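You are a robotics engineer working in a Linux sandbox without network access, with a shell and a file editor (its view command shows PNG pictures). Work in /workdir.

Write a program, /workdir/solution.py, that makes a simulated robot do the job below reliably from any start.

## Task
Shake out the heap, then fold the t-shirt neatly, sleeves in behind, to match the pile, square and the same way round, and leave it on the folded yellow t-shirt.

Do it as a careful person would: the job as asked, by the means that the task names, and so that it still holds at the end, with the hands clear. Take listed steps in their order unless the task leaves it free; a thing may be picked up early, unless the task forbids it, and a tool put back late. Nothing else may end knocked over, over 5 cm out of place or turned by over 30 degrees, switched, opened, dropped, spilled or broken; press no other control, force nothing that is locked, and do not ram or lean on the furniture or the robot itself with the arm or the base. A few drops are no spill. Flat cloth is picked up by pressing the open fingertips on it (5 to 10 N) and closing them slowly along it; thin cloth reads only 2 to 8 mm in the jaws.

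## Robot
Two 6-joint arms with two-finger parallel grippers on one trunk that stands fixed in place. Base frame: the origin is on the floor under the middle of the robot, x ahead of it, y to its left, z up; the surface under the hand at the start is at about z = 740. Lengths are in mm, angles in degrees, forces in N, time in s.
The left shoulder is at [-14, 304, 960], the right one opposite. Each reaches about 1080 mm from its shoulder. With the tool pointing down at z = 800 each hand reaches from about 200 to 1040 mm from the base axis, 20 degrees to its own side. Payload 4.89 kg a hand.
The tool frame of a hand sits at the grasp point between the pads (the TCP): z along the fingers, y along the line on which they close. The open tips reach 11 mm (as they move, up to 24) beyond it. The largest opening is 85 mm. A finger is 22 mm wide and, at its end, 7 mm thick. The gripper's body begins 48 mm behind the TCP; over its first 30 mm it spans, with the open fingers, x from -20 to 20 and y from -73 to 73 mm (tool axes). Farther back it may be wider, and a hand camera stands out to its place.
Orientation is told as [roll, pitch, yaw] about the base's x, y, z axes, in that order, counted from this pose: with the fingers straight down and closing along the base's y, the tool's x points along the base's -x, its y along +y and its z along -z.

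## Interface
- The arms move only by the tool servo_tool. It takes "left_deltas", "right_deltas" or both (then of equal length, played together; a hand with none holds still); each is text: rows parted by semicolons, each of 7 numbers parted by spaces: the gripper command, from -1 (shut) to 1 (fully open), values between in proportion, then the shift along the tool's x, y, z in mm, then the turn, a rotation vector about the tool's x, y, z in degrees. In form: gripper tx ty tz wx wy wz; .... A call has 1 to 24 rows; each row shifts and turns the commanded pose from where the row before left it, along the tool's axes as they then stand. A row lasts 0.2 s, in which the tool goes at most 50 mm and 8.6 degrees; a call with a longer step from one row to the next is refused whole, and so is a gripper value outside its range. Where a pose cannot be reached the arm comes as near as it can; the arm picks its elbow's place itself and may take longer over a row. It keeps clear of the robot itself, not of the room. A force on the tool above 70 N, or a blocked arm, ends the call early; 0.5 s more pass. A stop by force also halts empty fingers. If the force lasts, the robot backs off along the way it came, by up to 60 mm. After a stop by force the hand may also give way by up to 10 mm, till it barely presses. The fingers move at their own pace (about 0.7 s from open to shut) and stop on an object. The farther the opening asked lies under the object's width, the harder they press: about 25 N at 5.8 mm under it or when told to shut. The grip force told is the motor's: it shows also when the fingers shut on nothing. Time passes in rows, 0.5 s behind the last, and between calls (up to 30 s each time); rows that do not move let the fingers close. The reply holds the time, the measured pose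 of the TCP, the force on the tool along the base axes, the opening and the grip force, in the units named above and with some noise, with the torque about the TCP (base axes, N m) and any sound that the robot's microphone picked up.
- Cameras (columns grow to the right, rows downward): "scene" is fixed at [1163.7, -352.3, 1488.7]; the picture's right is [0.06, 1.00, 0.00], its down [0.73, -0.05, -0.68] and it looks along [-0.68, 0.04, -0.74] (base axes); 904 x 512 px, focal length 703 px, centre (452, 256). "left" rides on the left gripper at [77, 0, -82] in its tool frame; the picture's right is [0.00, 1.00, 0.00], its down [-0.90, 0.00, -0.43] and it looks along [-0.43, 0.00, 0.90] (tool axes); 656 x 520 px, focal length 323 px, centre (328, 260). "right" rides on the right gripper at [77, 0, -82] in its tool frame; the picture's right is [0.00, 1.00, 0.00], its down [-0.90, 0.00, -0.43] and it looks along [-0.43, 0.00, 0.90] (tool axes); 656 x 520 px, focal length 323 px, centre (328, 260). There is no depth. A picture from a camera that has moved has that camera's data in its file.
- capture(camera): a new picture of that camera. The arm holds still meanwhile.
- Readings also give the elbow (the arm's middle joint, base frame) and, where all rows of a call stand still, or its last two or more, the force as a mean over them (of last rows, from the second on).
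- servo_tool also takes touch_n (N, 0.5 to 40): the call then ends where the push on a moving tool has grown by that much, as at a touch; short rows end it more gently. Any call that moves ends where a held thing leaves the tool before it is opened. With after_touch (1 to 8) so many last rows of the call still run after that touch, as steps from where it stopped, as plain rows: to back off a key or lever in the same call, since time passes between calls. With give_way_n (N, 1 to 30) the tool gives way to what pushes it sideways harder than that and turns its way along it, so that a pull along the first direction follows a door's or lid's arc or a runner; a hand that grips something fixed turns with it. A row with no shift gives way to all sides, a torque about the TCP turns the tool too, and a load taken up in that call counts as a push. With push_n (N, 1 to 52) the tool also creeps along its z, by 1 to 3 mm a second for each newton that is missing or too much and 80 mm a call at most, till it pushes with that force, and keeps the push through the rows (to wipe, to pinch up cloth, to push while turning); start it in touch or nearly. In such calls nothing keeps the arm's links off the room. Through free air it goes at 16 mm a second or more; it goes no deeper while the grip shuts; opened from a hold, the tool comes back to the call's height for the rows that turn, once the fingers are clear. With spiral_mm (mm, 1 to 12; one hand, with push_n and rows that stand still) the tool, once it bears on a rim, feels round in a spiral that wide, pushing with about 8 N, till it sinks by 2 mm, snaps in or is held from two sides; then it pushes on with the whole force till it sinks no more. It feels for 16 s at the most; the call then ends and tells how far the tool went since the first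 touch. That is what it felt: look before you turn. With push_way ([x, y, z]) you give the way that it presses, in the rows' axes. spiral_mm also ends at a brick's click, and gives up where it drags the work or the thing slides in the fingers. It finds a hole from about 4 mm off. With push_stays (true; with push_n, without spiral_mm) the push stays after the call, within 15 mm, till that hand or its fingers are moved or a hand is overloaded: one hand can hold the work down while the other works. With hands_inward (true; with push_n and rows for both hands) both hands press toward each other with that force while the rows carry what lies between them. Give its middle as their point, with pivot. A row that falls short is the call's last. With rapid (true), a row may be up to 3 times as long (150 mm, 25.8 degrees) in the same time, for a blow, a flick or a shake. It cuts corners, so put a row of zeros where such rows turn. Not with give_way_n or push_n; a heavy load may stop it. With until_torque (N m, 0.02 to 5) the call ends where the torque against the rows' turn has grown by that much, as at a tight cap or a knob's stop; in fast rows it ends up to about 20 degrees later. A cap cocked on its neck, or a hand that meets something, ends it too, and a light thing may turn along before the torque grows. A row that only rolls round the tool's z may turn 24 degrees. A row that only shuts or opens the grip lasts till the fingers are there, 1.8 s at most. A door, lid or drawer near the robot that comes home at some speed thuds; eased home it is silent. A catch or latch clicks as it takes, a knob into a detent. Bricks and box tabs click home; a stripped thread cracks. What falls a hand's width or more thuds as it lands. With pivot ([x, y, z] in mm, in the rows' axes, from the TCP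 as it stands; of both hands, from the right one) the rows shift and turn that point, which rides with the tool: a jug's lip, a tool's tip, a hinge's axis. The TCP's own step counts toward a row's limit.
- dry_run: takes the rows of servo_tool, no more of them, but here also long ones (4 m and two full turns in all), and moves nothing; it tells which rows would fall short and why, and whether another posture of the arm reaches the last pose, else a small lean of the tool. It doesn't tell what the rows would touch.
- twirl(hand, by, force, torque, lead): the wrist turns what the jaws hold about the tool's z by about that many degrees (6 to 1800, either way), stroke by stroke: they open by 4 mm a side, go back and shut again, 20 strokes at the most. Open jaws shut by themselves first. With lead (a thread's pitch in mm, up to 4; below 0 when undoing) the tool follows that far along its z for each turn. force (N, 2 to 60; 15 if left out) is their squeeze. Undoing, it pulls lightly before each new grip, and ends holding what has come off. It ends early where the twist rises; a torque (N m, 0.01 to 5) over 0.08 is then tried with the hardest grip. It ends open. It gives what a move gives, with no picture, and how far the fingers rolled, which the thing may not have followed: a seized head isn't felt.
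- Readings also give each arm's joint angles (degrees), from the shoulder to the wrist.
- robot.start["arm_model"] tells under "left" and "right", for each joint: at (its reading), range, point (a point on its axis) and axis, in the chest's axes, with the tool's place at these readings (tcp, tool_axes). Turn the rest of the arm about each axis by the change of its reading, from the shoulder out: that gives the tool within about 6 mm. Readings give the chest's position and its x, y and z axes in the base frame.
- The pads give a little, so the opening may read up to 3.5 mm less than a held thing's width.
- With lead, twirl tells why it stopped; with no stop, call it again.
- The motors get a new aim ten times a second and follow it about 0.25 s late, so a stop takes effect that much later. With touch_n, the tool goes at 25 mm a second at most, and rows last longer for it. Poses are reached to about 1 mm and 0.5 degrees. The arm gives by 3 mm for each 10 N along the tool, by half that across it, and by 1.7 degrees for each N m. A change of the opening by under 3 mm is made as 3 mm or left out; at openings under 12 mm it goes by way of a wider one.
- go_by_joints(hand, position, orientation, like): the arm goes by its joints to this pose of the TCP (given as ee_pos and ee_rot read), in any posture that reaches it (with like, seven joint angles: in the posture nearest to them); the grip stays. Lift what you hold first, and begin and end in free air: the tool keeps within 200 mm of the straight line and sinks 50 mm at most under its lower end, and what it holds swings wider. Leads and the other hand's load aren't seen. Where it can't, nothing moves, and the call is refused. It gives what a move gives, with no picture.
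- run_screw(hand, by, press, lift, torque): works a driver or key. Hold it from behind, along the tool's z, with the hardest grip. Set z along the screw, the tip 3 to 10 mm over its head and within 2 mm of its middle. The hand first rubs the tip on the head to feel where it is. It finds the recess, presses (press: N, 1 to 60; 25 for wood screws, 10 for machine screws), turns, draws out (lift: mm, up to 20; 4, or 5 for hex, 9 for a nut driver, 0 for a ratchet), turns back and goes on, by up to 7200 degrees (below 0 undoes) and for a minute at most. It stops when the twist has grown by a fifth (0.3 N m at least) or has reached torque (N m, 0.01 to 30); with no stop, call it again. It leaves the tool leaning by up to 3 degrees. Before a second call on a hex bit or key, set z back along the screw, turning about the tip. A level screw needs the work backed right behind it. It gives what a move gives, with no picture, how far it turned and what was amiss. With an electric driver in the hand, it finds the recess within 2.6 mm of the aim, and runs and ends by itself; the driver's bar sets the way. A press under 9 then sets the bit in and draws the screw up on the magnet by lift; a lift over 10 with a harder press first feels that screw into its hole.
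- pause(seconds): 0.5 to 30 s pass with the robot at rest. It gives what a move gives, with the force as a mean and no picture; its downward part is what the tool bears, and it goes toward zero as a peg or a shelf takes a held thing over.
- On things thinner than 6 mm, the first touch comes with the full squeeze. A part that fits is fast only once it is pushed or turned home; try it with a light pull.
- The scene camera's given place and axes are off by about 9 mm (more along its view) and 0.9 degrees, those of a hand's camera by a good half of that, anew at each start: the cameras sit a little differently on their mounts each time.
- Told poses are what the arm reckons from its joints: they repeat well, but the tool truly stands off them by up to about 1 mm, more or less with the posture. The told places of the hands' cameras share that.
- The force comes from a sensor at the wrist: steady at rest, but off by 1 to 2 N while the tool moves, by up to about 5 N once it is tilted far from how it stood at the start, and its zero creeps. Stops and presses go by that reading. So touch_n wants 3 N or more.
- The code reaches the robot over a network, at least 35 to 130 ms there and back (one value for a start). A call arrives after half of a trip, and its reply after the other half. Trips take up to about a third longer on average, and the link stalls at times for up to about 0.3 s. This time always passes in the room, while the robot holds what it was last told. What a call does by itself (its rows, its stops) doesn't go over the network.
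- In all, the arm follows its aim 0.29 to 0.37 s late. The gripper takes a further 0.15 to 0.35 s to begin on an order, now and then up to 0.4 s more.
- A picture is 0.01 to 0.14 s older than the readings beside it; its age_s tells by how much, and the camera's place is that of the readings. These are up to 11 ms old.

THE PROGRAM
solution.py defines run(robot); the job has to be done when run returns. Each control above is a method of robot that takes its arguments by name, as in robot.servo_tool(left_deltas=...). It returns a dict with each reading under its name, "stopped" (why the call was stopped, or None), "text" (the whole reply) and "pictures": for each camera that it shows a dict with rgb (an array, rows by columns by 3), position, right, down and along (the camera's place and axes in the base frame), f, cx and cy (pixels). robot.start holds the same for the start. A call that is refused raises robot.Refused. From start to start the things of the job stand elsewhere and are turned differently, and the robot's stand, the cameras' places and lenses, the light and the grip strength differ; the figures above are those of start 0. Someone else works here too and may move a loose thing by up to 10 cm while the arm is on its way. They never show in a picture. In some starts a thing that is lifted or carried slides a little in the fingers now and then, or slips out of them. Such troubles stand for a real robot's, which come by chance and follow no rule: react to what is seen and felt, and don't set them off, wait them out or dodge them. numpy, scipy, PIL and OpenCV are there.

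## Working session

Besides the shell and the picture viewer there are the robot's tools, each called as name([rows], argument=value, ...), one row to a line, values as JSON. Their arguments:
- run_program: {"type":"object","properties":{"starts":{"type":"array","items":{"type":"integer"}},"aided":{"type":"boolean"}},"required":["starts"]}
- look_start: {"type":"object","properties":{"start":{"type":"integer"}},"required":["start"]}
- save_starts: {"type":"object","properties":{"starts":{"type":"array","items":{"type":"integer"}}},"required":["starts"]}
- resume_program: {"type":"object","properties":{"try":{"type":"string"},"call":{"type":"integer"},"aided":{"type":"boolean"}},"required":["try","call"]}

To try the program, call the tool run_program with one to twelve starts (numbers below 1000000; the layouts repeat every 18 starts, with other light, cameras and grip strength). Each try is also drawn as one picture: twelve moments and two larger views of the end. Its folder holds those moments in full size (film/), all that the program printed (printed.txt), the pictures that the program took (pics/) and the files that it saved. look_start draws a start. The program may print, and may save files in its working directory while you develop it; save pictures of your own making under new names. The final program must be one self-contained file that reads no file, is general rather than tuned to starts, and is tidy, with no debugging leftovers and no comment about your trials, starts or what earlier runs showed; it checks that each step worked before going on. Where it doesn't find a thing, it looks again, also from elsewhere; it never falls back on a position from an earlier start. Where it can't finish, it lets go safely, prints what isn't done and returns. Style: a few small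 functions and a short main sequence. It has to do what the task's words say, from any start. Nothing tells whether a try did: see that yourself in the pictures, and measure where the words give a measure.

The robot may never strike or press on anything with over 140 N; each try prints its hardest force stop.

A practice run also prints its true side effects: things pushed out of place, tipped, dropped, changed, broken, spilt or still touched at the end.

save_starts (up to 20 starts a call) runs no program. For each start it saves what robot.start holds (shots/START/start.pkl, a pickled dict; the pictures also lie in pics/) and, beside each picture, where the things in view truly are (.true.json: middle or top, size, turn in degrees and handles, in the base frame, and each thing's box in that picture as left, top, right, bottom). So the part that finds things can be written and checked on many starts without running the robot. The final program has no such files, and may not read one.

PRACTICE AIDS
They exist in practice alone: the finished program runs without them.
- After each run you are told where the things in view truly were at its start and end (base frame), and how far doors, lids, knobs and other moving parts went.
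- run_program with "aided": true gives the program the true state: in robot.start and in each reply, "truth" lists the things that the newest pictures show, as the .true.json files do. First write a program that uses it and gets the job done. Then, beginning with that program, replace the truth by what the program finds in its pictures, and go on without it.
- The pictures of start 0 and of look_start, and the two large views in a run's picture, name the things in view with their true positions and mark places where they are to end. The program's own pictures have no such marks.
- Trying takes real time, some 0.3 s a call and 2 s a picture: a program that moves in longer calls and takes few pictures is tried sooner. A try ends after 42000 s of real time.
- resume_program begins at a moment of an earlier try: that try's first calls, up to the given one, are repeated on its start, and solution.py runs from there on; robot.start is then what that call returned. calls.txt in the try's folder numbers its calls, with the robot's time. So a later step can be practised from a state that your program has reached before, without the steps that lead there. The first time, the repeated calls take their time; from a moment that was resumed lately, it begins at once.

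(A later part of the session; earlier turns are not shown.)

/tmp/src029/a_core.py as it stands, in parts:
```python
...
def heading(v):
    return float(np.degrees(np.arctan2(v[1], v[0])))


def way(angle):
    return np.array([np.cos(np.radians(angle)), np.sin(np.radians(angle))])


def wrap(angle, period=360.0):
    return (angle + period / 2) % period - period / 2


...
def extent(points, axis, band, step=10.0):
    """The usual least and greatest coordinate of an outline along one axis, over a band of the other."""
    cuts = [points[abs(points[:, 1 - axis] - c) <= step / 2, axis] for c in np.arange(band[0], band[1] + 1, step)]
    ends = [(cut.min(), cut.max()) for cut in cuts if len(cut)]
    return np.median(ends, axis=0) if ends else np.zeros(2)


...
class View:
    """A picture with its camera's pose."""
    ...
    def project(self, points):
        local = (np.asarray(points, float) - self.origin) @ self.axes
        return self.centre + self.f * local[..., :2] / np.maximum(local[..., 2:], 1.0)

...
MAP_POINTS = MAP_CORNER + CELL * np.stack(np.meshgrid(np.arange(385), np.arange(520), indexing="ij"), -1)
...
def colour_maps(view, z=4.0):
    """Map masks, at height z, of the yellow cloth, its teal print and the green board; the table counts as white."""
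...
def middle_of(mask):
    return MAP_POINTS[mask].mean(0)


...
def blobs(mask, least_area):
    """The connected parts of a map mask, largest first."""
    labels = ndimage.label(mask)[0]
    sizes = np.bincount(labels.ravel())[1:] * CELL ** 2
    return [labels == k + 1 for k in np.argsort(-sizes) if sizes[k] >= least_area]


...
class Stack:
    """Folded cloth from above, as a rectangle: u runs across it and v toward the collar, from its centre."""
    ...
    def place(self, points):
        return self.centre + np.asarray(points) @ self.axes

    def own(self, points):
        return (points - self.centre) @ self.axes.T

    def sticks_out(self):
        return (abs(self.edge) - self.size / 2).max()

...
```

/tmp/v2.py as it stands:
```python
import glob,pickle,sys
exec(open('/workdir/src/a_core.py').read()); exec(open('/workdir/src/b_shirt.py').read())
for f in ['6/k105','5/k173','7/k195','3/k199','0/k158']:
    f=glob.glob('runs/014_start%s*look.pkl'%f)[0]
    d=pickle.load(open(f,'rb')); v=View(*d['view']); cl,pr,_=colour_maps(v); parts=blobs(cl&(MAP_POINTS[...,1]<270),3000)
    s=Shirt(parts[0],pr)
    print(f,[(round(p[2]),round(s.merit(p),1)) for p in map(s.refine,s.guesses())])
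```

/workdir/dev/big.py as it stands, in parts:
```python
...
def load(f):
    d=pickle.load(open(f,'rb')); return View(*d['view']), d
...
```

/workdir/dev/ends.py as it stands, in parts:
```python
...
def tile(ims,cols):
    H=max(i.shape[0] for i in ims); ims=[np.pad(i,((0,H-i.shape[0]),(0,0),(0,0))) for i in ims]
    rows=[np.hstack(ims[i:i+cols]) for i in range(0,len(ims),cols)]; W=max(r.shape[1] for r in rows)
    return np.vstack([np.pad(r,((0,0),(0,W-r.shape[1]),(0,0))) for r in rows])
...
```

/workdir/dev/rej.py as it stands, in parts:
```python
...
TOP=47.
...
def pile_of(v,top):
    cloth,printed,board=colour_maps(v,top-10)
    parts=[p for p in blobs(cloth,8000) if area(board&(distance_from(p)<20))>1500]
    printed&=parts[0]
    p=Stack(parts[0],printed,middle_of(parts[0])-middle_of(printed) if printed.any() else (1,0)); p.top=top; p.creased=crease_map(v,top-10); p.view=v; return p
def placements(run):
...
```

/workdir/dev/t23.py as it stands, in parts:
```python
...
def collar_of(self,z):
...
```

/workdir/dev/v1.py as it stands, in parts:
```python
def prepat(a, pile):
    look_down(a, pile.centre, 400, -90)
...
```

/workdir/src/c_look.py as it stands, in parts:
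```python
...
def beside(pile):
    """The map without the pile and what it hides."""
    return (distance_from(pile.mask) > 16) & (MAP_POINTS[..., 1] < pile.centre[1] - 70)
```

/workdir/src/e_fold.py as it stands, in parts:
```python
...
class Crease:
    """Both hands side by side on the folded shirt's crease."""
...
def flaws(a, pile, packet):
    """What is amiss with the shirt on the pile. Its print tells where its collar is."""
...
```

View /tmp/col0.png

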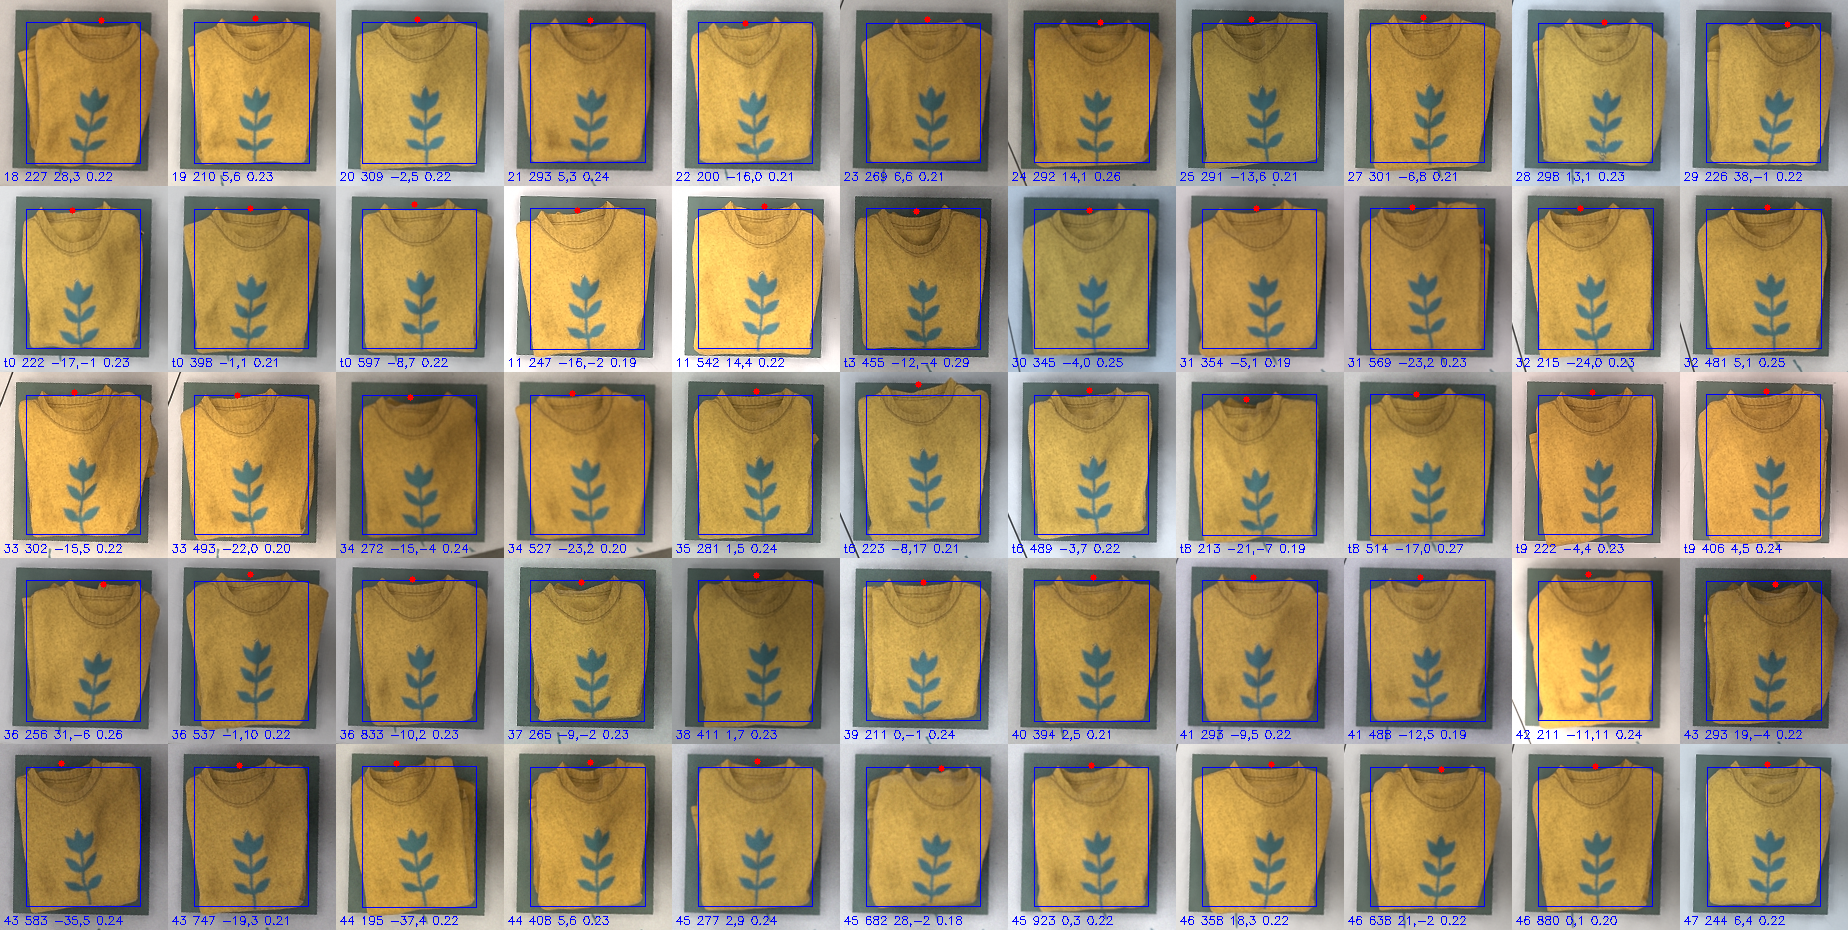

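View /tmp/col1.png

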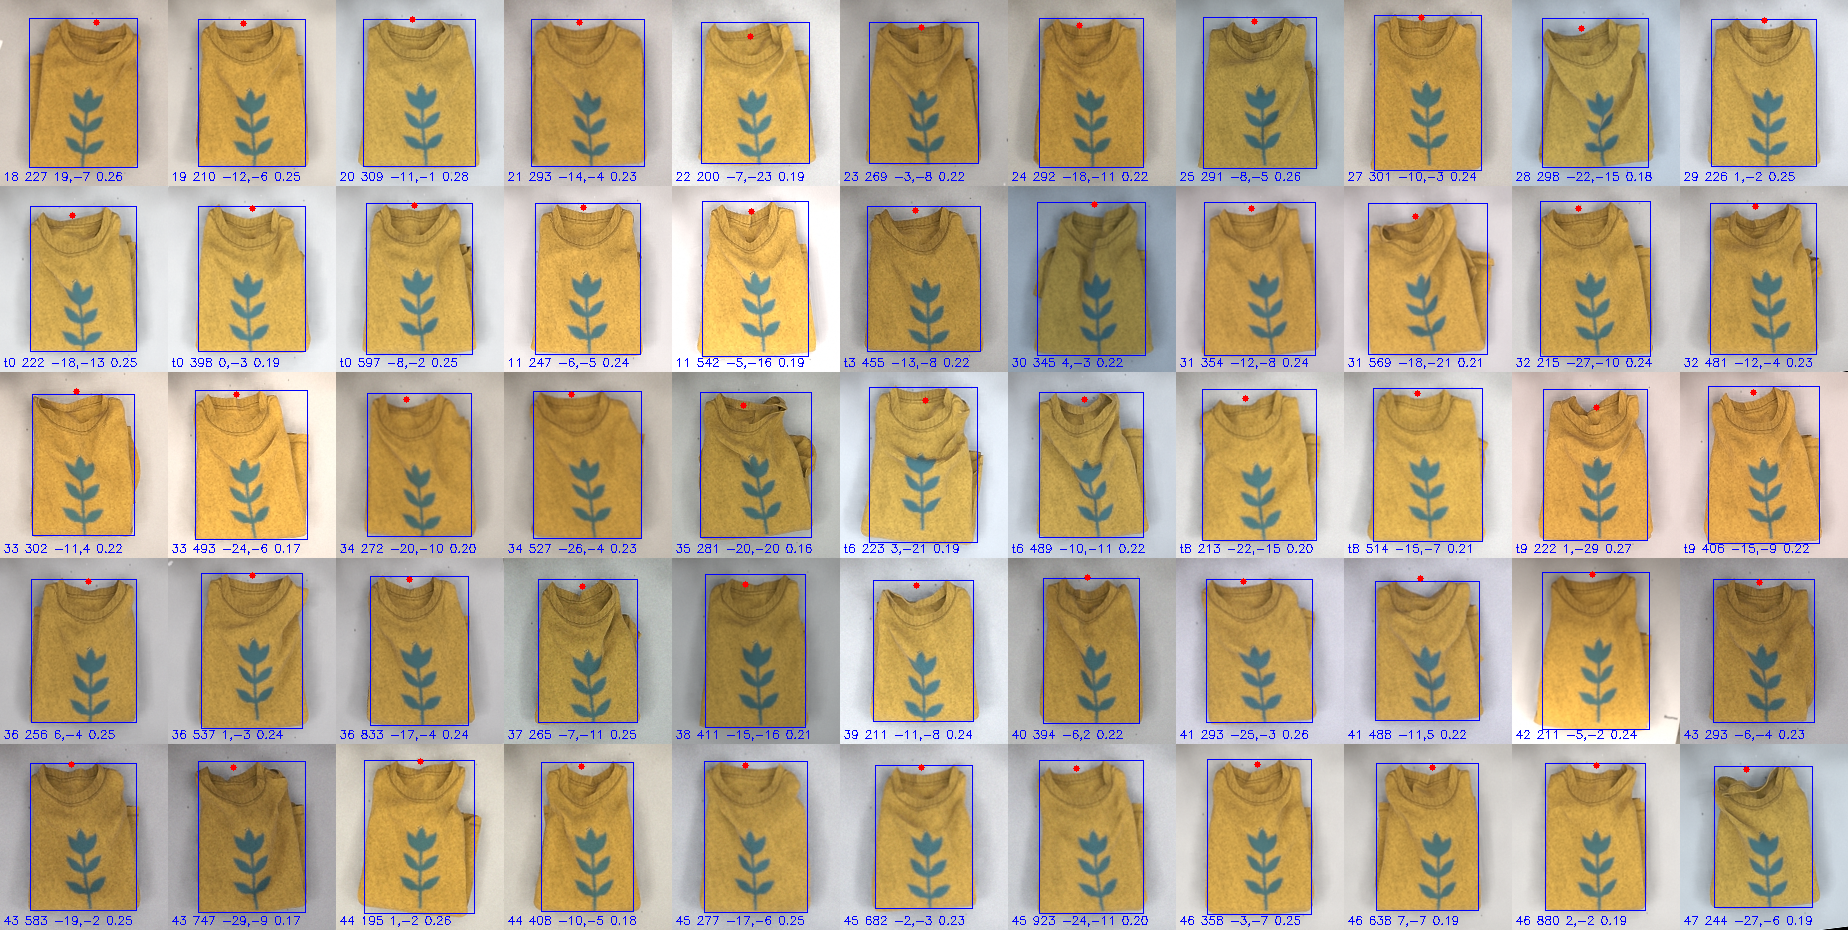

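```bash
cd /workdir && cat > dev/t24.py <<'EOF'
import itertools
exec(open('/workdir/dev/t23.py').read())
R=[]
for r,n,l,pile,packet,now in P:
    h=Crease(None,packet,13); ax=np.array([way(h.line+180),way(h.line+90)])
    if ax[1]@packet.ahead<0: ax=-ax
    ax[0]=way(heading(ax[1])-90)
    H=lambda p:(p-h.middle)@ax.T
    u,v=H(MAP_POINTS[packet.printed]).T; k,u0=np.polyfit(v,u,1)
    e=pile.own(now.place(now.edge)); pe=H(packet.place(packet.edge))
    c=pile.own(collar_of(now,TOP+8)[0])
    R.append(dict(name=r[5:8]+':'+r[-2:]+' %d'%n,b28=r[5:8]=='028',b30=r[5:8]=='030',c=c[0],cv=c[1]-pile.size[1]/2,pa=heading(pile.ahead),px=pile.centre[0],py=pile.centre[1],ring=H(collar_of(packet,10)[0])[0],pm=u.mean(),pk=np.degrees(k),p0=u0,
        mid=H(middle_of(packet.mask))[0],hl=wrap(h.line-heading(packet.ahead)-90),pw=packet.size[0],pl=packet.size[1],wmax=np.ptp(now.edge[:,0]),lmax=np.ptp(now.edge[:,1]),off=(e[:,0].min()+e[:,0].max())/2,
        turn=wrap(heading(now.ahead)-heading(pile.ahead)),hx=h.middle[0],ha=wrap(h.line),ptop=v.max()))
def fit(y,xs):
    X=np.array([[r[k] for k in xs]+[1] for r in R],float); Y=np.array([r[y] for r in R])
    b=np.linalg.lstsq(X,Y,rcond=None)[0]; H=X@np.linalg.pinv(X); res=(Y-X@b)/(1-np.diag(H))
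    return np.sqrt((res**2).mean()),xs,b.round(2),np.median(abs(res))
F=('b28','b30','pa','px','py','ring','pm','pk','p0','mid','hl','pw','pl','hx','ha','ptop')
print({k:np.round((np.mean([r[k] for r in R]),np.std([r[k] for r in R])),1).tolist() for k in F})
for y in ('c','off','wmax','turn','lmax'):
    print(y,np.round((np.mean([r[y] for r in R]),np.std([r[y] for r in R])),1))
    for n in (1,2,3,4):
        for e,xs,b,m in sorted((fit(y,list(xs)) for xs in itertools.combinations(F,n)),key=lambda t:t[0])[:3]: print('   %.1f'%e,xs,b.tolist(),'%.1f'%m)
EOF
python3 dev/t24.py
```

```text
{'b28': [0.2, 0.4], 'b30': [0.4, 0.5], 'pa': [-1.0, 12.8], 'px': [201.9, 22.2], 'py': [386.3, 15.0], 'ring': [-7.5, 10.3], 'pm': [3.9, 5.1], 'pk': [-2.6, 2.6], 'p0': [6.8, 4.8], 'mid': [0.7, 2.5], 'hl': [0.7, 2.1], 'pw': [170.6, 8.0], 'pl': [239.2, 7.3], 'hx': [173.1, 10.4], 'ha': [-3.6, 4.3], 'ptop': [110.8, 7.8]}
c [-2.9 16.1]
   11.9 ['ring'] [1.09, 5.38] 8.9
   13.0 ['pm'] [1.97, -10.59] 8.2
   13.7 ['pk'] [3.55, 6.48] 10.0
   10.8 ['ring', 'pm'] [0.8, 1.15, -1.34] 7.5
   11.4 ['ring', 'pw'] [1.02, -0.48, 85.93] 7.6
   11.5 ['ring', 'p0'] [1.03, 0.72, 0.01] 7.9
   10.4 ['ring', 'pm', 'ptop'] [0.82, 1.17, -0.41, 44.59] 7.3
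   10.5 ['b28', 'ring', 'pm'] [9.16, 0.74, 1.19, -3.75] 7.1
   10.5 ['ring', 'pm', 'pw'] [0.78, 1.03, -0.36, 61.19] 6.9
   9.7 ['b28', 'ring', 'pm', 'pw'] [12.26, 0.69, 1.02, -0.55, 89.44] 6.7
   10.0 ['b28', 'ring', 'pm', 'hx'] [11.04, 0.72, 1.19, 0.33, -61.89] 7.3
   10.0 ['b28', 'ring', 'pm', 'ha'] [10.3, 0.87, 1.23, -0.84, -6.25] 5.7
off [0.7 5.5]
   4.8 ['pw'] [-0.38, 65.36] 3.5
   5.1 ['pk'] [0.93, 3.18] 3.1
   5.1 ['ring'] [0.24, 2.54] 4.5
   4.4 ['ring', 'pw'] [0.19, -0.33, 58.61] 2.9
   4.5 ['b28', 'pw'] [5.12, -0.45, 75.69] 3.2
   4.5 ['pa', 'pw'] [0.15, -0.33, 56.67] 3.2
   4.2 ['pa', 'ring', 'pw'] [0.13, 0.16, -0.29, 51.9] 3.0
   4.2 ['b28', 'pa', 'pw'] [4.45, 0.13, -0.39, 66.95] 3.2
   4.2 ['pa', 'mid', 'pw'] [0.16, 0.65, -0.3, 51.28] 2.6
   4.0 ['b28', 'pa', 'ring', 'pw'] [3.81, 0.11, 0.14, -0.35, 61.45] 3.0
   4.0 ['b28', 'pa', 'mid', 'pw'] [3.82, 0.14, 0.55, -0.36, 60.96] 2.8
   4.2 ['pa', 'ring', 'mid', 'pw'] [0.14, 0.11, 0.4, -0.29, 50.23] 2.7
wmax [209.    8.8]
   8.4 ['pa'] [0.26, 209.22] 6.1
   8.6 ['ring'] [0.28, 211.11] 6.5
   8.8 ['pk'] [0.9, 211.34] 7.2
   8.2 ['pa', 'pl'] [0.32, 0.33, 131.17] 5.1
   8.2 ['pa', 'ring'] [0.23, 0.23, 210.93] 5.9
   8.2 ['pa', 'ptop'] [0.3, 0.27, 178.94] 5.8
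   8.0 ['pa', 'ring', 'pl'] [0.29, 0.21, 0.3, 138.76] 5.8
   8.0 ['pa', 'ring', 'pw'] [0.26, 0.27, 0.27, 165.38] 5.8
   8.1 ['b30', 'pa', 'ring'] [-3.87, 0.25, 0.25, 212.61] 5.6
   7.9 ['b30', 'pa', 'ring', 'ptop'] [-4.23, 0.29, 0.22, 0.26, 183.31] 5.7
   8.0 ['pa', 'ring', 'pw', 'ptop'] [0.3, 0.24, 0.26, 0.23, 140.18] 5.9
   8.0 ['b30', 'pa', 'ring', 'pl'] [-3.49, 0.3, 0.23, 0.28, 145.83] 6.2
turn [0.2 2.2]
   1.9 ['pw'] [0.13, -22.62] 1.4
   2.1 ['pa'] [-0.07, 0.16] 1.4
   2.1 ['hx'] [-0.07, 12.55] 1.6
   1.9 ['pa', 'pw'] [-0.05, 0.12, -19.73] 1.4
   1.9 ['b28', 'pw'] [-1.66, 0.16, -25.97] 1.3
   1.9 ['pw', 'hx'] [0.12, -0.05, -11.28] 1.3
   1.8 ['b28', 'pw', 'hx'] [-1.93, 0.14, -0.06, -12.55] 1.1
   1.8 ['pa', 'pw', 'hx'] [-0.05, 0.1, -0.05, -8.56] 1.3
   1.8 ['b28', 'pa', 'pw'] [-1.43, -0.04, 0.14, -23.05] 1.4
   1.7 ['b28', 'pa', 'pw', 'hx'] [-1.7, -0.04, 0.12, -0.06, -10.16] 1.4
   1.8 ['b28', 'ring', 'pw', 'hx'] [-1.74, -0.04, 0.13, -0.06, -11.03] 1.0
   1.8 ['pa', 'ring', 'pw', 'hx'] [-0.04, -0.04, 0.09, -0.05, -7.26] 1.1
lmax [240.    7.3]
   4.2 ['ptop'] [0.78, 153.13] 3.1
   5.1 ['pl'] [0.75, 61.47] 4.4
   6.8 ['py'] [0.22, 155.85] 4.7
   4.1 ['py', 'ptop'] [0.07, 0.73, 132.11] 3.1
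   4.1 ['ring', 'ptop'] [-0.09, 0.79, 151.56] 3.2
   4.1 ['ha', 'ptop'] [-0.26, 0.82, 148.39] 3.2
   4.0 ['py', 'pm', 'ptop'] [0.1, -0.27, 0.72, 122.78] 2.6
   4.1 ['py', 'ha', 'ptop'] [0.07, -0.25, 0.77, 128.31] 2.8
   4.1 ['py', 'ring', 'ptop'] [0.07, -0.09, 0.74, 129.2] 3.2
   4.0 ['py', 'pm', 'pw', 'ptop'] [0.1, -0.3, -0.06, 0.72, 130.85] 2.7
   4.1 ['py', 'pm', 'ha', 'ptop'] [0.09, -0.23, -0.18, 0.75, 121.37] 2.6
   4.1 ['pa', 'py', 'pm', 'ptop'] [0.04, 0.11, -0.28, 0.73, 119.08] 2.5
```

```bash
cd /workdir && for r in $(ls runs | sed 's/_.*//' | sort -u); do d=$(ls -d runs/${r}_* | head -1); echo $r $(ls -d runs/${r}_* | wc -l) $(grep -hE "HANDS_APART ?=|HANDS_APART\"|APART" $d/solution.py | head -3 | cut -c1-150); done; cat dev/hook.py dev/v1.py dev/v2.py
```

```text
014 8
015 1
016 1
017 4
018 12
019 12
020 1
021 1
022 12 APART, BITE, JAWS = 100, 14, 45 sides = extent(packet.edge, 0, np.array([20, 40]) - packet.size[1] / 2).mean() + np.array([-0.5, 0.5]) dev pics runs shots solution.py src start0 APART global ATTEMPTS, HEM_AT, PARTS, APART, BITE, JAWS, SIZE_SLACK
023 12 APART, BITE, JAWS = 100, 14, 45 sides = extent(packet.edge, 0, np.array([20, 40]) - packet.size[1] / 2).mean() + np.array([-0.5, 0.5]) dev pics runs shots solution.py src start0 APART global ATTEMPTS, HEM_AT, PARTS, APART, BITE, JAWS, SIZE_SLACK, SIDES, put_on_pile, SIDE_ROLL
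024 12 HANDS_APART = 66.0 spots = [(u, extent(packet.edge, 1, (u - 5, u + 5))[0] + bite) for u in middle + np.array([0.5, -0.5]) dev pics runs shots solution.py src start0 HANDS_APART]
025 1 HANDS_APART = 66.0 spots = [(u, extent(packet.edge, 1, (u - 5, u + 5))[0] + bite) for u in middle + np.array([0.5, -0.5]) dev pics runs shots solution.py src start0 HANDS_APART]
026 1 HANDS_APART = 66.0 spots = [(u, extent(packet.edge, 1, (u - 5, u + 5))[0] + bite) for u in middle + np.array([0.5, -0.5]) dev pics runs shots solution.py src start0 HANDS_APART]
027 1 HANDS_APART = 66.0 spots = [(u, extent(packet.edge, 1, (u - 5, u + 5))[0] + bite) for u in middle + np.array([0.5, -0.5]) dev pics runs shots solution.py src start0 HANDS_APART]
028 12 HANDS_APART = 66.0 spots = [(u, extent(packet.edge, 1, (u - 5, u + 5))[0] + bite) for u in middle + np.array([0.5, -0.5]) dev pics runs shots solution.py src start0 HANDS_APART]
029 12 HANDS_APART = 66.0 spots = [(u, extent(packet.edge, 1, (u - 5, u + 5))[0] + bite) for u in middle + np.array([0.5, -0.5]) dev pics runs shots solution.py src start0 HANDS_APART]
030 12 HANDS_APART = 66.0 spots = [(u, extent(packet.edge, 1, (u - 5, u + 5))[0] + bite) for u in middle + np.array([0.5, -0.5]) dev pics runs shots solution.py src start0 HANDS_APART]


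# ---- development only
import pickle, time, sys, traceback
LOG = open('log.txt', 'w', buffering=1)
def log(*x): print(*x, file=LOG)
np.set_printoptions(precision=1, suppress=True, linewidth=200)
T0 = time.time(); S = dict(n=0, rec=None, file=None, a=None, truth=None)
class Late(BaseException): pass
def callers():
    f, out = sys._getframe(2), []
    while f: out.append(f.f_code.co_name); f = f.f_back
    return out
def say(a, tag):
    log('%-14s #%d t=%.1f wall=%.0f' % (tag, a.robot.n, a.state['clock'], time.time() - T0), *['| %s %s F%s w%.1f' % (h[0], np.round(a.pos(h)), np.array(a.state[h + '_contact_force']) @ a.axes, a.width(h)) for h in HANDS])
def truth(a):
    for t in S['truth'] or []:
        if 'printed' in t['name']:
            log('      TRUE hem', np.round(a.local(t['own_corners'][:2])).tolist(), 'slv', np.round(a.local(t['own_corners'][2:])).tolist(), 'neck', np.round(a.local(t['neck'])).tolist(), 'open', t['lies_open'], 'top', round(t['top_z'] - a.origin[2]))
            p = [p for p in S['truth'] if p['name'] == 'yellow pile']
            if p and np.linalg.norm(np.subtract(p[0]['top'], t['centre'])[:2]) < 160:
                th = wrap(p[0]['yaw'] + 135, 180) - 45; own = lambda q: np.round((np.array(q) - p[0]['top']) @ turn_z(th)).astype(int).tolist()
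                log('      ONPILE hem', own(t['own_corners'][:2]), 'slv', own(t['own_corners'][2:]), 'neck', own(t['neck']), 'corners', own(t['corners']), 'thick', t['top_z'] - p[0]['top'][2])
def dump(): pickle.dump(S['rec'], open(S['file'], 'wb'))
def mark(marks=(), lines=()):
    if S['rec']: S['rec']['marks'] += list(marks); S['rec']['lines'] += list(lines); dump()
def peek(a, tag):
    r = a.robot.capture(camera='scene'); say(a, tag); truth(a); cv2.imwrite('s%03d_%s.jpg' % (a.state['clock'], tag), r['pictures']['scene']['rgb'][..., ::-1])
class Spy:
    def __init__(s, robot): s.r = robot; s.start = robot.start; s.Refused = robot.Refused; s.n = 0; s.t = robot.start['clock']
    def __getattr__(s, name):
        def call(**kw):
            s.n += 1; r = getattr(s.r, name)(**kw)
            if name == 'capture': S['truth'] = r.get('truth'); return r
            if name == 'dry_run':
                if 'fall short' in r['text']: log('   #%d DRY' % s.n, r['text'][:300])
                return r
            extra = [l for l in r.get('text', '').split('\n') if not l.startswith(('clock', 'left_', 'right_', 'left joints', 'right joints', 'chest', 'picture')) and l.strip()]
            rows = max([len(v.split(';')) for k, v in kw.items() if k.endswith('deltas')] + [0])
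            if (r.get('stopped') or extra or r['clock'] - s.t > rows * 0.2 + 2.5) and 'changed by as much' not in str(r.get('stopped')):
                log('   #%d' % s.n, name, callers()[1:4], 'rows', rows, 'took %.1f' % (r['clock'] - s.t), 'STOP' if r.get('stopped') else '', ' / '.join(extra)[:300] or r.get('stopped') or '')
            s.t = r.get('clock', s.t); return r
        return call
def wrapf(owner, name, before=None, after=None):
    get, put = (owner.__getitem__, owner.__setitem__) if isinstance(owner, dict) else (lambda n: getattr(owner, n), lambda n, f: setattr(owner, n, f))
    inner = get(name)
    def hooked(*x, **k):
        if before: before(*x, **k)
        r = inner(*x, **k)
        if after: after(r, *x, **k)
        return r
    put(name, hooked)
def _look(view, a):
    name = next(n for n in callers() if n not in ('hooked', 'look_down', 'see_shirt', 'see_again', 'see_folded', '<listcomp>', 'see_pile'))
    S['n'] += 1; S['file'] = 'k%03d_%02d_%s.pkl' % (a.state['clock'], S['n'], name.replace('_', '-'))
    S['rec'] = {'marks': [], 'lines': [], 'view': (view.rgb, view.origin, view.axes, view.f, view.centre), 'frame': (a.origin, a.axes), 'truth': S['truth'], 'pos': {h: a.pos(h) for h in HANDS}, 'rot': {h: a.rot(h) for h in HANDS}, 'clock': a.state['clock'], 'call': a.robot.n, 'lens': a.lens_shift}
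    dump(); say(a, 'look ' + name); truth(a)
def _shirt(s, a, *x, **k):
    if 'spread' in callers() or 'fold' == callers()[1]:
        log('SHIRT A%.0f hem%.1f side%.1f top%.2f' % (s.area / 1000, s.shows('hem'), s.shows('side'), s.shows('top')), 'UP%d' % area(s.printed) * bool(s.printed.any()), 'HEM' * bool(s.shows_hem()), 'NECK' * bool(s.shows_neck()), 'FLAT' * bool(s.lies_flat()))
        if s.area > 70000: mark(lines=[s.place(np.r_[CUT_POLYGON, CUT_POLYGON[:1]])])
        if 'spread' in callers() and a.state['clock'] > S['deadline'] and not s.lies_flat() and not s.shows_hem(): raise Late
def _stack(_, s, *x):
    log('STACK', callers()[1:4], s.centre, round(heading(s.ahead), 1), s.size, 'out %.0f' % s.sticks_out(), 'print', area(s.printed), s.own(middle_of(s.printed)) if s.printed.any() else '', 'W', *[extent(s.edge, 0, (v - 5, v + 5)).round().astype(int) for v in np.linspace(-1, 1, 5) * (s.size[1] / 2 - 30) - 8])
    mark(lines=[s.place(np.array([(1, 1), (1, -1), (-1, -1), (-1, 1), (1, 1)]) * s.size / 2)])
def _trouble(self, *x): Exception.__init__(self, *x); log('TROUBLE', type(self).__name__, *x, [n for n in callers() if n != 'hooked'][:4]); say(S['a'], 'trouble')
def _must(_, a, *stops, **k):
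    if {'put_on_pile', 'lay_on_pile'} & set(callers()[1:3]) and callers()[1] not in ('pinch', 'leave'):
        if k.get('step') in (35, 149): peek(a, {35: 'above', 149: 'landed'}[k['step']])
        elif len(stops) == 2 and 'lay_on_pile' in callers()[1:3] and 'leave' not in callers(): peek(a, 'rest')
    if 'leave' in callers()[1:3] and 'right' in stops[0] and len(stops) == 2: peek(a, 'out')
def _neat(ok, a, pile, packet):
    log('FLAWS', ok); peek(a, 'done')
    for d in ((70, -70), (-70, 70)): look_down(a, pile.centre + d, 380, -90)
    extra(a, pile)
def extra(a, pile): pass
G = globals(); Trouble.__init__ = _trouble
wrapf(Arms, '__init__', after=lambda _, a, r: S.update(a=a)); wrapf(Arms, 'look', after=_look); wrapf(Arms, 'go', after=_must); wrapf(Stack, '__init__', after=_stack)
wrapf(G, 'see_shirt', after=_shirt); wrapf(G, 'flaws', after=_neat)
wrapf(G, 'pinch', lambda a, picks, *x, **k: mark([p[0] for p in picks.values()]), lambda _, a, *x, **k: say(a, 'pinched'))
wrapf(G, 'fold_over', lambda a, edge, goal, *x: mark([edge, goal]))
wrapf(G, 'see_again', after=lambda now, a, pile, flat: (log('pose', flat.pose, 'widths', [extent(flat.own(now.edge), 0, (v - 5, v + 5)).round().tolist() for v in (30, 110, 190, 300, 380)]), mark(lines=[flat.place([(s * 90, -20), (s * 90, 450)]) for s in (-1, 1)])))
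wrapf(G, 'feel', after=lambda z, a, *x: log('felt', x, z))
wrapf(G, 'find_pile', after=lambda _, a: log('FRAME', heading(a.axes[:, 0]), a.origin @ a.axes, 'lens', a.lens_shift))
wrapf(Hold, 'stretch_and_shake', after=lambda _, h, *x: say(h.a, 'taut %.0f' % h.span)); wrapf(Hold, 'lay', lambda h, *x: log('lay', x))
KEYS = {(1164, -352): 0, (1032, -130): 1, (741, 300): 2, (1006, -540): 3, (1053, -514): 4, (789, 331): 5, (1158, -554): 6, (931, 207): 7, (836, -784): 8, (725, -909): 9, (1143, -616): 10, (1272, -522): 11, (1213, -544): 12, (1180, -9): 13, (1224, -219): 14, (962, 271): 15, (1060, -595): 16, (1493, -104): 17}
def lane(robot):
    p = robot.start['pictures']['scene']['position']
    return min(KEYS.items(), key=lambda k: abs(k[0][0] - p[0]) + abs(k[0][1] - p[1]))[1]
def setup(robot): pass
_run = run
def run(robot):
    S['deadline'] = robot.start['clock'] + 290
    try:
        setup(robot); _run(Spy(robot))
    except BaseException as e:
        log(traceback.format_exc()); print('EXC', repr(e)[:150])
def prepat(a, pile):
    look_down(a, pile.centre, 400, -90)
wrapf(G, 'pat', prepat)
def setup(robot):
    global ATTEMPTS
    ATTEMPTS = 1; S['deadline'] = 380
def setup(robot):
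    global ATTEMPTS, LAST_BEGINNING
    ATTEMPTS = 4; LAST_BEGINNING = 700; S['deadline'] = 820
def extra(a, pile):
    if a.state['clock'] < 640: raise Trouble('FORCED')
```

```bash
cd /workdir && cat > dev/t25.py <<'EOF'
exec(open('/workdir/dev/t23.py').read())
import glob
for run in sorted(glob.glob('runs/028*')):
    o=[]
    for pat_ in ('k*prepat.pkl','k*flaws.pkl'):
        fs=sorted(glob.glob(run+'/'+pat_))
        if not fs: continue
        d=pickle.load(open(fs[-1],'rb')); s=pile_of(View(*d['view']),TOP+18)
        t=[t for t in d['truth'] or [] if 'printed' in t['name']]
        o.append((np.ptp(s.edge,axis=0).round().tolist(),t[0]['top_z']-791 if t else None))
    print(run,o)
rows=[]
for r,n,l,pile,packet,now in P:
    c=collar_of(now,TOP+8)[0]; e=pile.own(now.place(now.edge))
    rows.append([r[5:8]=='030',*(np.ptp(now.edge,axis=0)-np.ptp(pile.edge,axis=0)),(abs(e)-pile.size/2).max(),now.sticks_out(),pile.own(c)[0],now.own(c)[0],now.own(c)[1]-now.size[1]/2,pile.own(c)[1]-pile.size[1]/2])
    pc,ps=collar_of(pile,TOP)
    print(r[5:],n,np.round(rows[-1][1:]),'pile collar',(pile.own(pc)-(0,pile.size[1]/2)).round(),'%.2f'%ps)
A=np.array(rows,float)
for name,m in (('all',A[:,0]>-1),('030',A[:,0]>0)):
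    for tol in (23,25,27):
        B=A[m]; bad=np.array([B[:,1:3].max(1)>tol,B[:,3]>tol,B[:,4]>tol-10,abs(B[:,5])>tol]); print(name,tol,bad.mean(1).round(2),'yield %.2f'%(1-bad.any(0).mean()))
EOF
python3 dev/t25.py
```

```text
runs/028_start18 [([225.0, 239.0], 36.0), ([225.0, 239.0], 34.0)]
runs/028_start19 [([213.0, 233.0], 37.0), ([213.0, 232.0], 36.0)]
runs/028_start20 [([211.0, 248.0], 40.0), ([213.0, 248.0], 35.0)]
runs/028_start21 [([213.0, 230.0], 35.0), ([215.0, 234.0], 32.0)]
runs/028_start22 [([203.0, 229.0], 38.0), ([204.0, 232.0], 31.0)]
runs/028_start23 [([211.0, 233.0], 42.0), ([214.0, 234.0], 33.0)]
runs/028_start24 [([215.0, 242.0], 37.0), ([217.0, 242.0], 34.0)]
runs/028_start25 [([203.0, 242.0], 35.0), ([205.0, 241.0], 31.0)]
runs/028_start26 []
runs/028_start27 [([214.0, 258.0], 39.0), ([215.0, 257.0], 35.0)]
runs/028_start28 [([215.0, 237.0], 35.0), ([214.0, 237.0], 31.0)]
runs/028_start29 [([205.0, 235.0], 38.0), ([205.0, 235.0], 33.0)]
028_start18 227 [37. 10. 26. 14. 29. 18. -2.  4.] pile collar [ -4. -11.] 0.25
028_start19 210 [24.  5. 18.  9.  6.  1.  1.  7.] pile collar [ -3. -10.] 0.26
028_start20 309 [25. 21. 18.  7. -3. -7. -7.  6.] pile collar [ -3. -10.] 0.24
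028_start21 293 [23.  4. 18.  6.  5.  9. -5.  4.] pile collar [ -4. -10.] 0.25
028_start22 200 [ 14.   4.  13.   8. -16. -12.  -8.  -0.] pile collar [ -4. -11.] 0.24
028_start23 269 [23.  5. 18. 11.  6.  0. -0.  7.] pile collar [ -4. -11.] 0.25
028_start24 292 [25. 13. 20. 10. 15.  5. -4.  1.] pile collar [ -4. -10.] 0.27
028_start25 291 [ 13.  13.  17.   6. -13.  -3.  -5.   6.] pile collar [ -3. -10.] 0.27
028_start27 301 [ 26.  29.  24.  12.  -6. -19.  -9.   8.] pile collar [ -4. -10.] 0.25
028_start28 298 [26.  9. 21.  8. 14.  6. -5.  1.] pile collar [ -3. -10.] 0.26
028_start29 226 [17.  7. 20.  5. 39. 25. -5. -2.] pile collar [-3. -9.] 0.26
029_start0 222 [  8.   8.  10.   5. -18. -15. -11.  -2.] pile collar [-4. -9.] 0.24
029_start0 398 [32.  8. 18. 12. -2. -3. -2.  2.] pile collar [-3. -9.] 0.25
029_start0 597 [ 22.  22.  23.  10.  -9. -18.  -9.   8.] pile collar [-4. -9.] 0.25
029_start11 247 [ 39.  19.  24.  15. -16. -11. -13.  -2.] pile collar [ -3. -11.] 0.25
029_start11 542 [23. 20. 18.  5. 15.  7. -6.  5.] pile collar [ -4. -11.] 0.24
029_start3 455 [ 25.   3.  19.   6. -12.  -9. -11.  -4.] pile collar [ -4. -11.] 0.26
029_start30 345 [28. 13. 20. 10. -4.  1. -7. -1.] pile collar [ -4. -10.] 0.27
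029_start31 354 [ 31.  19.  23.   6.  -6.   1. -11.   1.] pile collar [ -3. -10.] 0.26
029_start31 569 [ 17.  13.  15.   6. -24. -14.  -7.   2.] pile collar [ -3. -11.] 0.25
029_start32 215 [ 13.  11.  18.   7. -24. -11.  -3.   1.] pile collar [ -3. -10.] 0.27
029_start32 481 [20. 13. 14.  7.  6. 10. -6.  2.] pile collar [ -4. -10.] 0.26
029_start33 302 [ 36.  17.  26.  12. -16. -25. -11.   5.] pile collar [ -3. -10.] 0.24
029_start33 493 [ 30.  11.  23.   8. -22. -16.  -8.   0.] pile collar [ -4. -10.] 0.24
029_start34 272 [  4.  -0.   6.   5. -15. -11.  -5.  -4.] pile collar [ -4. -11.] 0.25
029_start34 527 [ 27.  13.  22.   7. -24. -17.  -8.   3.] pile collar [ -3. -11.] 0.25
029_start35 281 [12. 10. 10. 11.  2.  9. -4.  5.] pile collar [ -3. -10.] 0.26
029_start6 223 [21. 33. 26.  7. -8. -8. -8. 18.] pile collar [ -4. -10.] 0.27
029_start6 489 [12. 15. 11.  8. -3.  0. -3.  8.] pile collar [ -4. -10.] 0.27
029_start8 213 [ 14.  12.  15.   4. -22. -15. -11.  -8.] pile collar [ -3. -11.] 0.26
029_start8 514 [ 19.  22.  14.   6. -17. -19.  -9.   0.] pile collar [ -3. -11.] 0.25
029_start9 222 [17. 19. 17. 10. -5.  2. -4.  4.] pile collar [ -3. -10.] 0.26
029_start9 406 [19. 22. 15.  5.  4. 10. -7.  6.] pile collar [ -3. -11.] 0.26
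030_start36 256 [31. -1. 28. 12. 31. 21. -6. -6.] pile collar [ -4. -10.] 0.26
030_start36 537 [ 39.  28.  29.  14.  -1. -10.  -4.  11.] pile collar [ -4. -10.] 0.26
030_start36 833 [ 26.  12.  15.   8. -11. -12.  -6.   2.] pile collar [ -3. -11.] 0.26
030_start37 265 [  8.   3.   7.   7.  -9. -13.  -9.  -2.] pile collar [-4. -9.] 0.26
030_start38 411 [20. 21. 17.  9.  2. -5. -5.  8.] pile collar [ -4. -11.] 0.25
030_start39 211 [ 16.   5.  13.   7.  -1.  -5. -10.  -2.] pile collar [ -4. -10.] 0.24
030_start40 394 [17. 12. 18.  9.  3. -8. -3.  6.] pile collar [ -4. -11.] 0.25
030_start41 293 [ 27.   8.  17.  10. -10. -12.  -1.   6.] pile collar [-3. -9.] 0.25
030_start41 488 [ 21.   8.  13.   8. -12. -13.  -6.   5.] pile collar [ -3. -10.] 0.25
030_start42 211 [ 14.  19.  17.   5. -11.   0.  -3.  11.] pile collar [ -4. -10.] 0.27
030_start43 293 [26.  3. 26.  8. 20.  9. -4. -5.] pile collar [-4. -9.] 0.26
030_start43 583 [ 11.  12.  17.   5. -35. -24.  -3.   6.] pile collar [ -3. -10.] 0.27
030_start43 747 [  8.  17.  14.   5. -20.  -8.  -8.   3.] pile collar [-3. -9.] 0.27
030_start44 195 [ 11.  17.  18.   5. -38. -21.  -5.   4.] pile collar [ -3. -11.] 0.26
030_start44 408 [ 2. 16. 12.  6.  5.  1. -6.  7.] pile collar [ -3. -10.] 0.25
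030_start45 277 [26. 21. 20. 11.  3. -7. -6. 10.] pile collar [ -3. -10.] 0.24
030_start45 682 [12.  7. 18.  7. 28. 14. -6. -3.] pile collar [ -3. -10.] 0.25
030_start45 923 [ 7. 15. 13.  6. -0.  0. -9.  3.] pile collar [ -3. -10.] 0.24
030_start46 358 [34. 17. 22. 14. 18. 11. -4.  4.] pile collar [ -3. -10.] 0.25
030_start46 638 [37.  9. 25.  9. 22. 16. -6. -3.] pile collar [ -3. -10.] 0.25
030_start46 880 [ 20.  18.  14.  12.  -1.  -1. -11.   1.] pile collar [ -3. -10.] 0.25
030_start47 244 [ 17.  13.  20.   5.   7.  -5. -11.   4.] pile collar [ -3. -10.] 0.26
all 23 [0.44 0.16 0.07 0.16] yield 0.45
all 25 [0.36 0.11 0.02 0.11] yield 0.56
all 27 [0.25 0.04 0.   0.11] yield 0.67
030 23 [0.36 0.18 0.09 0.18] yield 0.50
030 25 [0.36 0.14 0.   0.18] yield 0.50
030 27 [0.23 0.09 0.   0.18] yield 0.64
```

```bash
cd /workdir && cat > dev/t26.py <<'EOF'
import itertools
exec(open('/workdir/dev/t23.py').read())
R=[];ims=[]
for run in sorted(glob.glob('runs/02[89]*')+glob.glob('runs/030*')):
    for n,last,pile,packet,now,a,j in placements(run):
        k=j-1
        while a.v(a.fs[k]).origin[1]>150: k-=1
        v=a.v(a.fs[k]); cloth,printed,_=colour_maps(v); s=Stack(blobs(cloth&beside(pile),3000)[0],printed,(0,1))
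        W=[np.ptp(extent(s.edge,0,(s.size[1]/2-d-5,s.size[1]/2-d+5))) for d in (40,80,130,190,250,320,380)]
        Wn=[np.ptp(extent(now.edge,0,(now.size[1]/2-d-5,now.size[1]/2-d+5))) for d in (40,80,130,190)]
        w=np.ptp(now.edge[:,0]); R.append([int(run[5:8]),w,heading(pile.ahead),*W,*Wn])
        if '030' in run:
            U,V=np.meshgrid(np.arange(-120,120,1.4),np.arange(235,-235,-1.4))
            px=v.project(np.dstack([s.place(np.dstack([U,V])),np.full(U.shape,6)])).astype(np.float32)
            im=cv2.remap(v.rgb,px[...,0],px[...,1],cv2.INTER_CUBIC)[...,::-1].copy(); cv2.putText(im,'%s %d: %.0f'%(run[-2:],n,w),(3,12),0,.45,(255,0,0),1); ims.append((w,im))
cv2.imwrite('/tmp/strips.png',tile([i for w,i in sorted(ims,key=lambda t:t[0])],11))
A=np.array(R)
for b in (28,29,30): print(b,A[A[:,0]==b].mean(0).round(),A[A[:,0]==b].std(0).round())
for k in range(3,10):
    for y in (1,10,11):
        X=np.c_[A[:,k],A[:,2],np.ones(len(A))]; b=np.linalg.lstsq(X,A[:,y],rcond=None)[0]; print(k,y,b[:2].round(2),np.std(A[:,y]-X@b).round(1),end='  | ')
    print()
EOF
python3 dev/t26.py
```

```text
28 [ 28. 211.   2. 159. 165. 168. 173. 174. 163. 154. 205. 206. 195. 183.] [ 0.  6. 13.  6.  6.  6.  5.  6.  5.  6.  5.  5.  5.  4.]
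29 [ 29. 209.  -4. 150. 159. 162. 168. 170. 160. 155. 204. 206. 196. 183.] [ 0.  9. 12.  6.  6.  6.  5.  5.  5.  9. 11.  7.  7.  5.]
30 [ 30. 208.   1. 149. 155. 157. 162. 161. 149. 142. 202. 203. 192. 178.] [ 0. 10. 13.  6.  5.  5.  5.  6.  8.  7. 10.  8.  5.  3.]
3 1 [0.25 0.27] 7.9  | 3 10 [0.31 0.34] 8.4  | 3 11 [0.19 0.14] 6.8  | 
4 1 [0.23 0.27] 7.9  | 4 10 [0.47 0.35] 8.1  | 4 11 [0.21 0.15] 6.8  | 
5 1 [0.21 0.28] 8.0  | 5 10 [0.39 0.36] 8.2  | 5 11 [0.22 0.15] 6.8  | 
6 1 [0.32 0.3 ] 7.8  | 6 10 [0.5  0.38] 8.0  | 6 11 [0.32 0.17] 6.6  | 
7 1 [0.16 0.27] 8.0  | 7 10 [0.24 0.34] 8.5  | 7 11 [0.2  0.15] 6.8  | 
8 1 [0.15 0.28] 8.0  | 8 10 [0.15 0.34] 8.6  | 8 11 [0.18 0.16] 6.8  | 
9 1 [0.09 0.28] 8.0  | 9 10 [0.01 0.33] 8.7  | 9 11 [0.13 0.16] 6.8  | 
```

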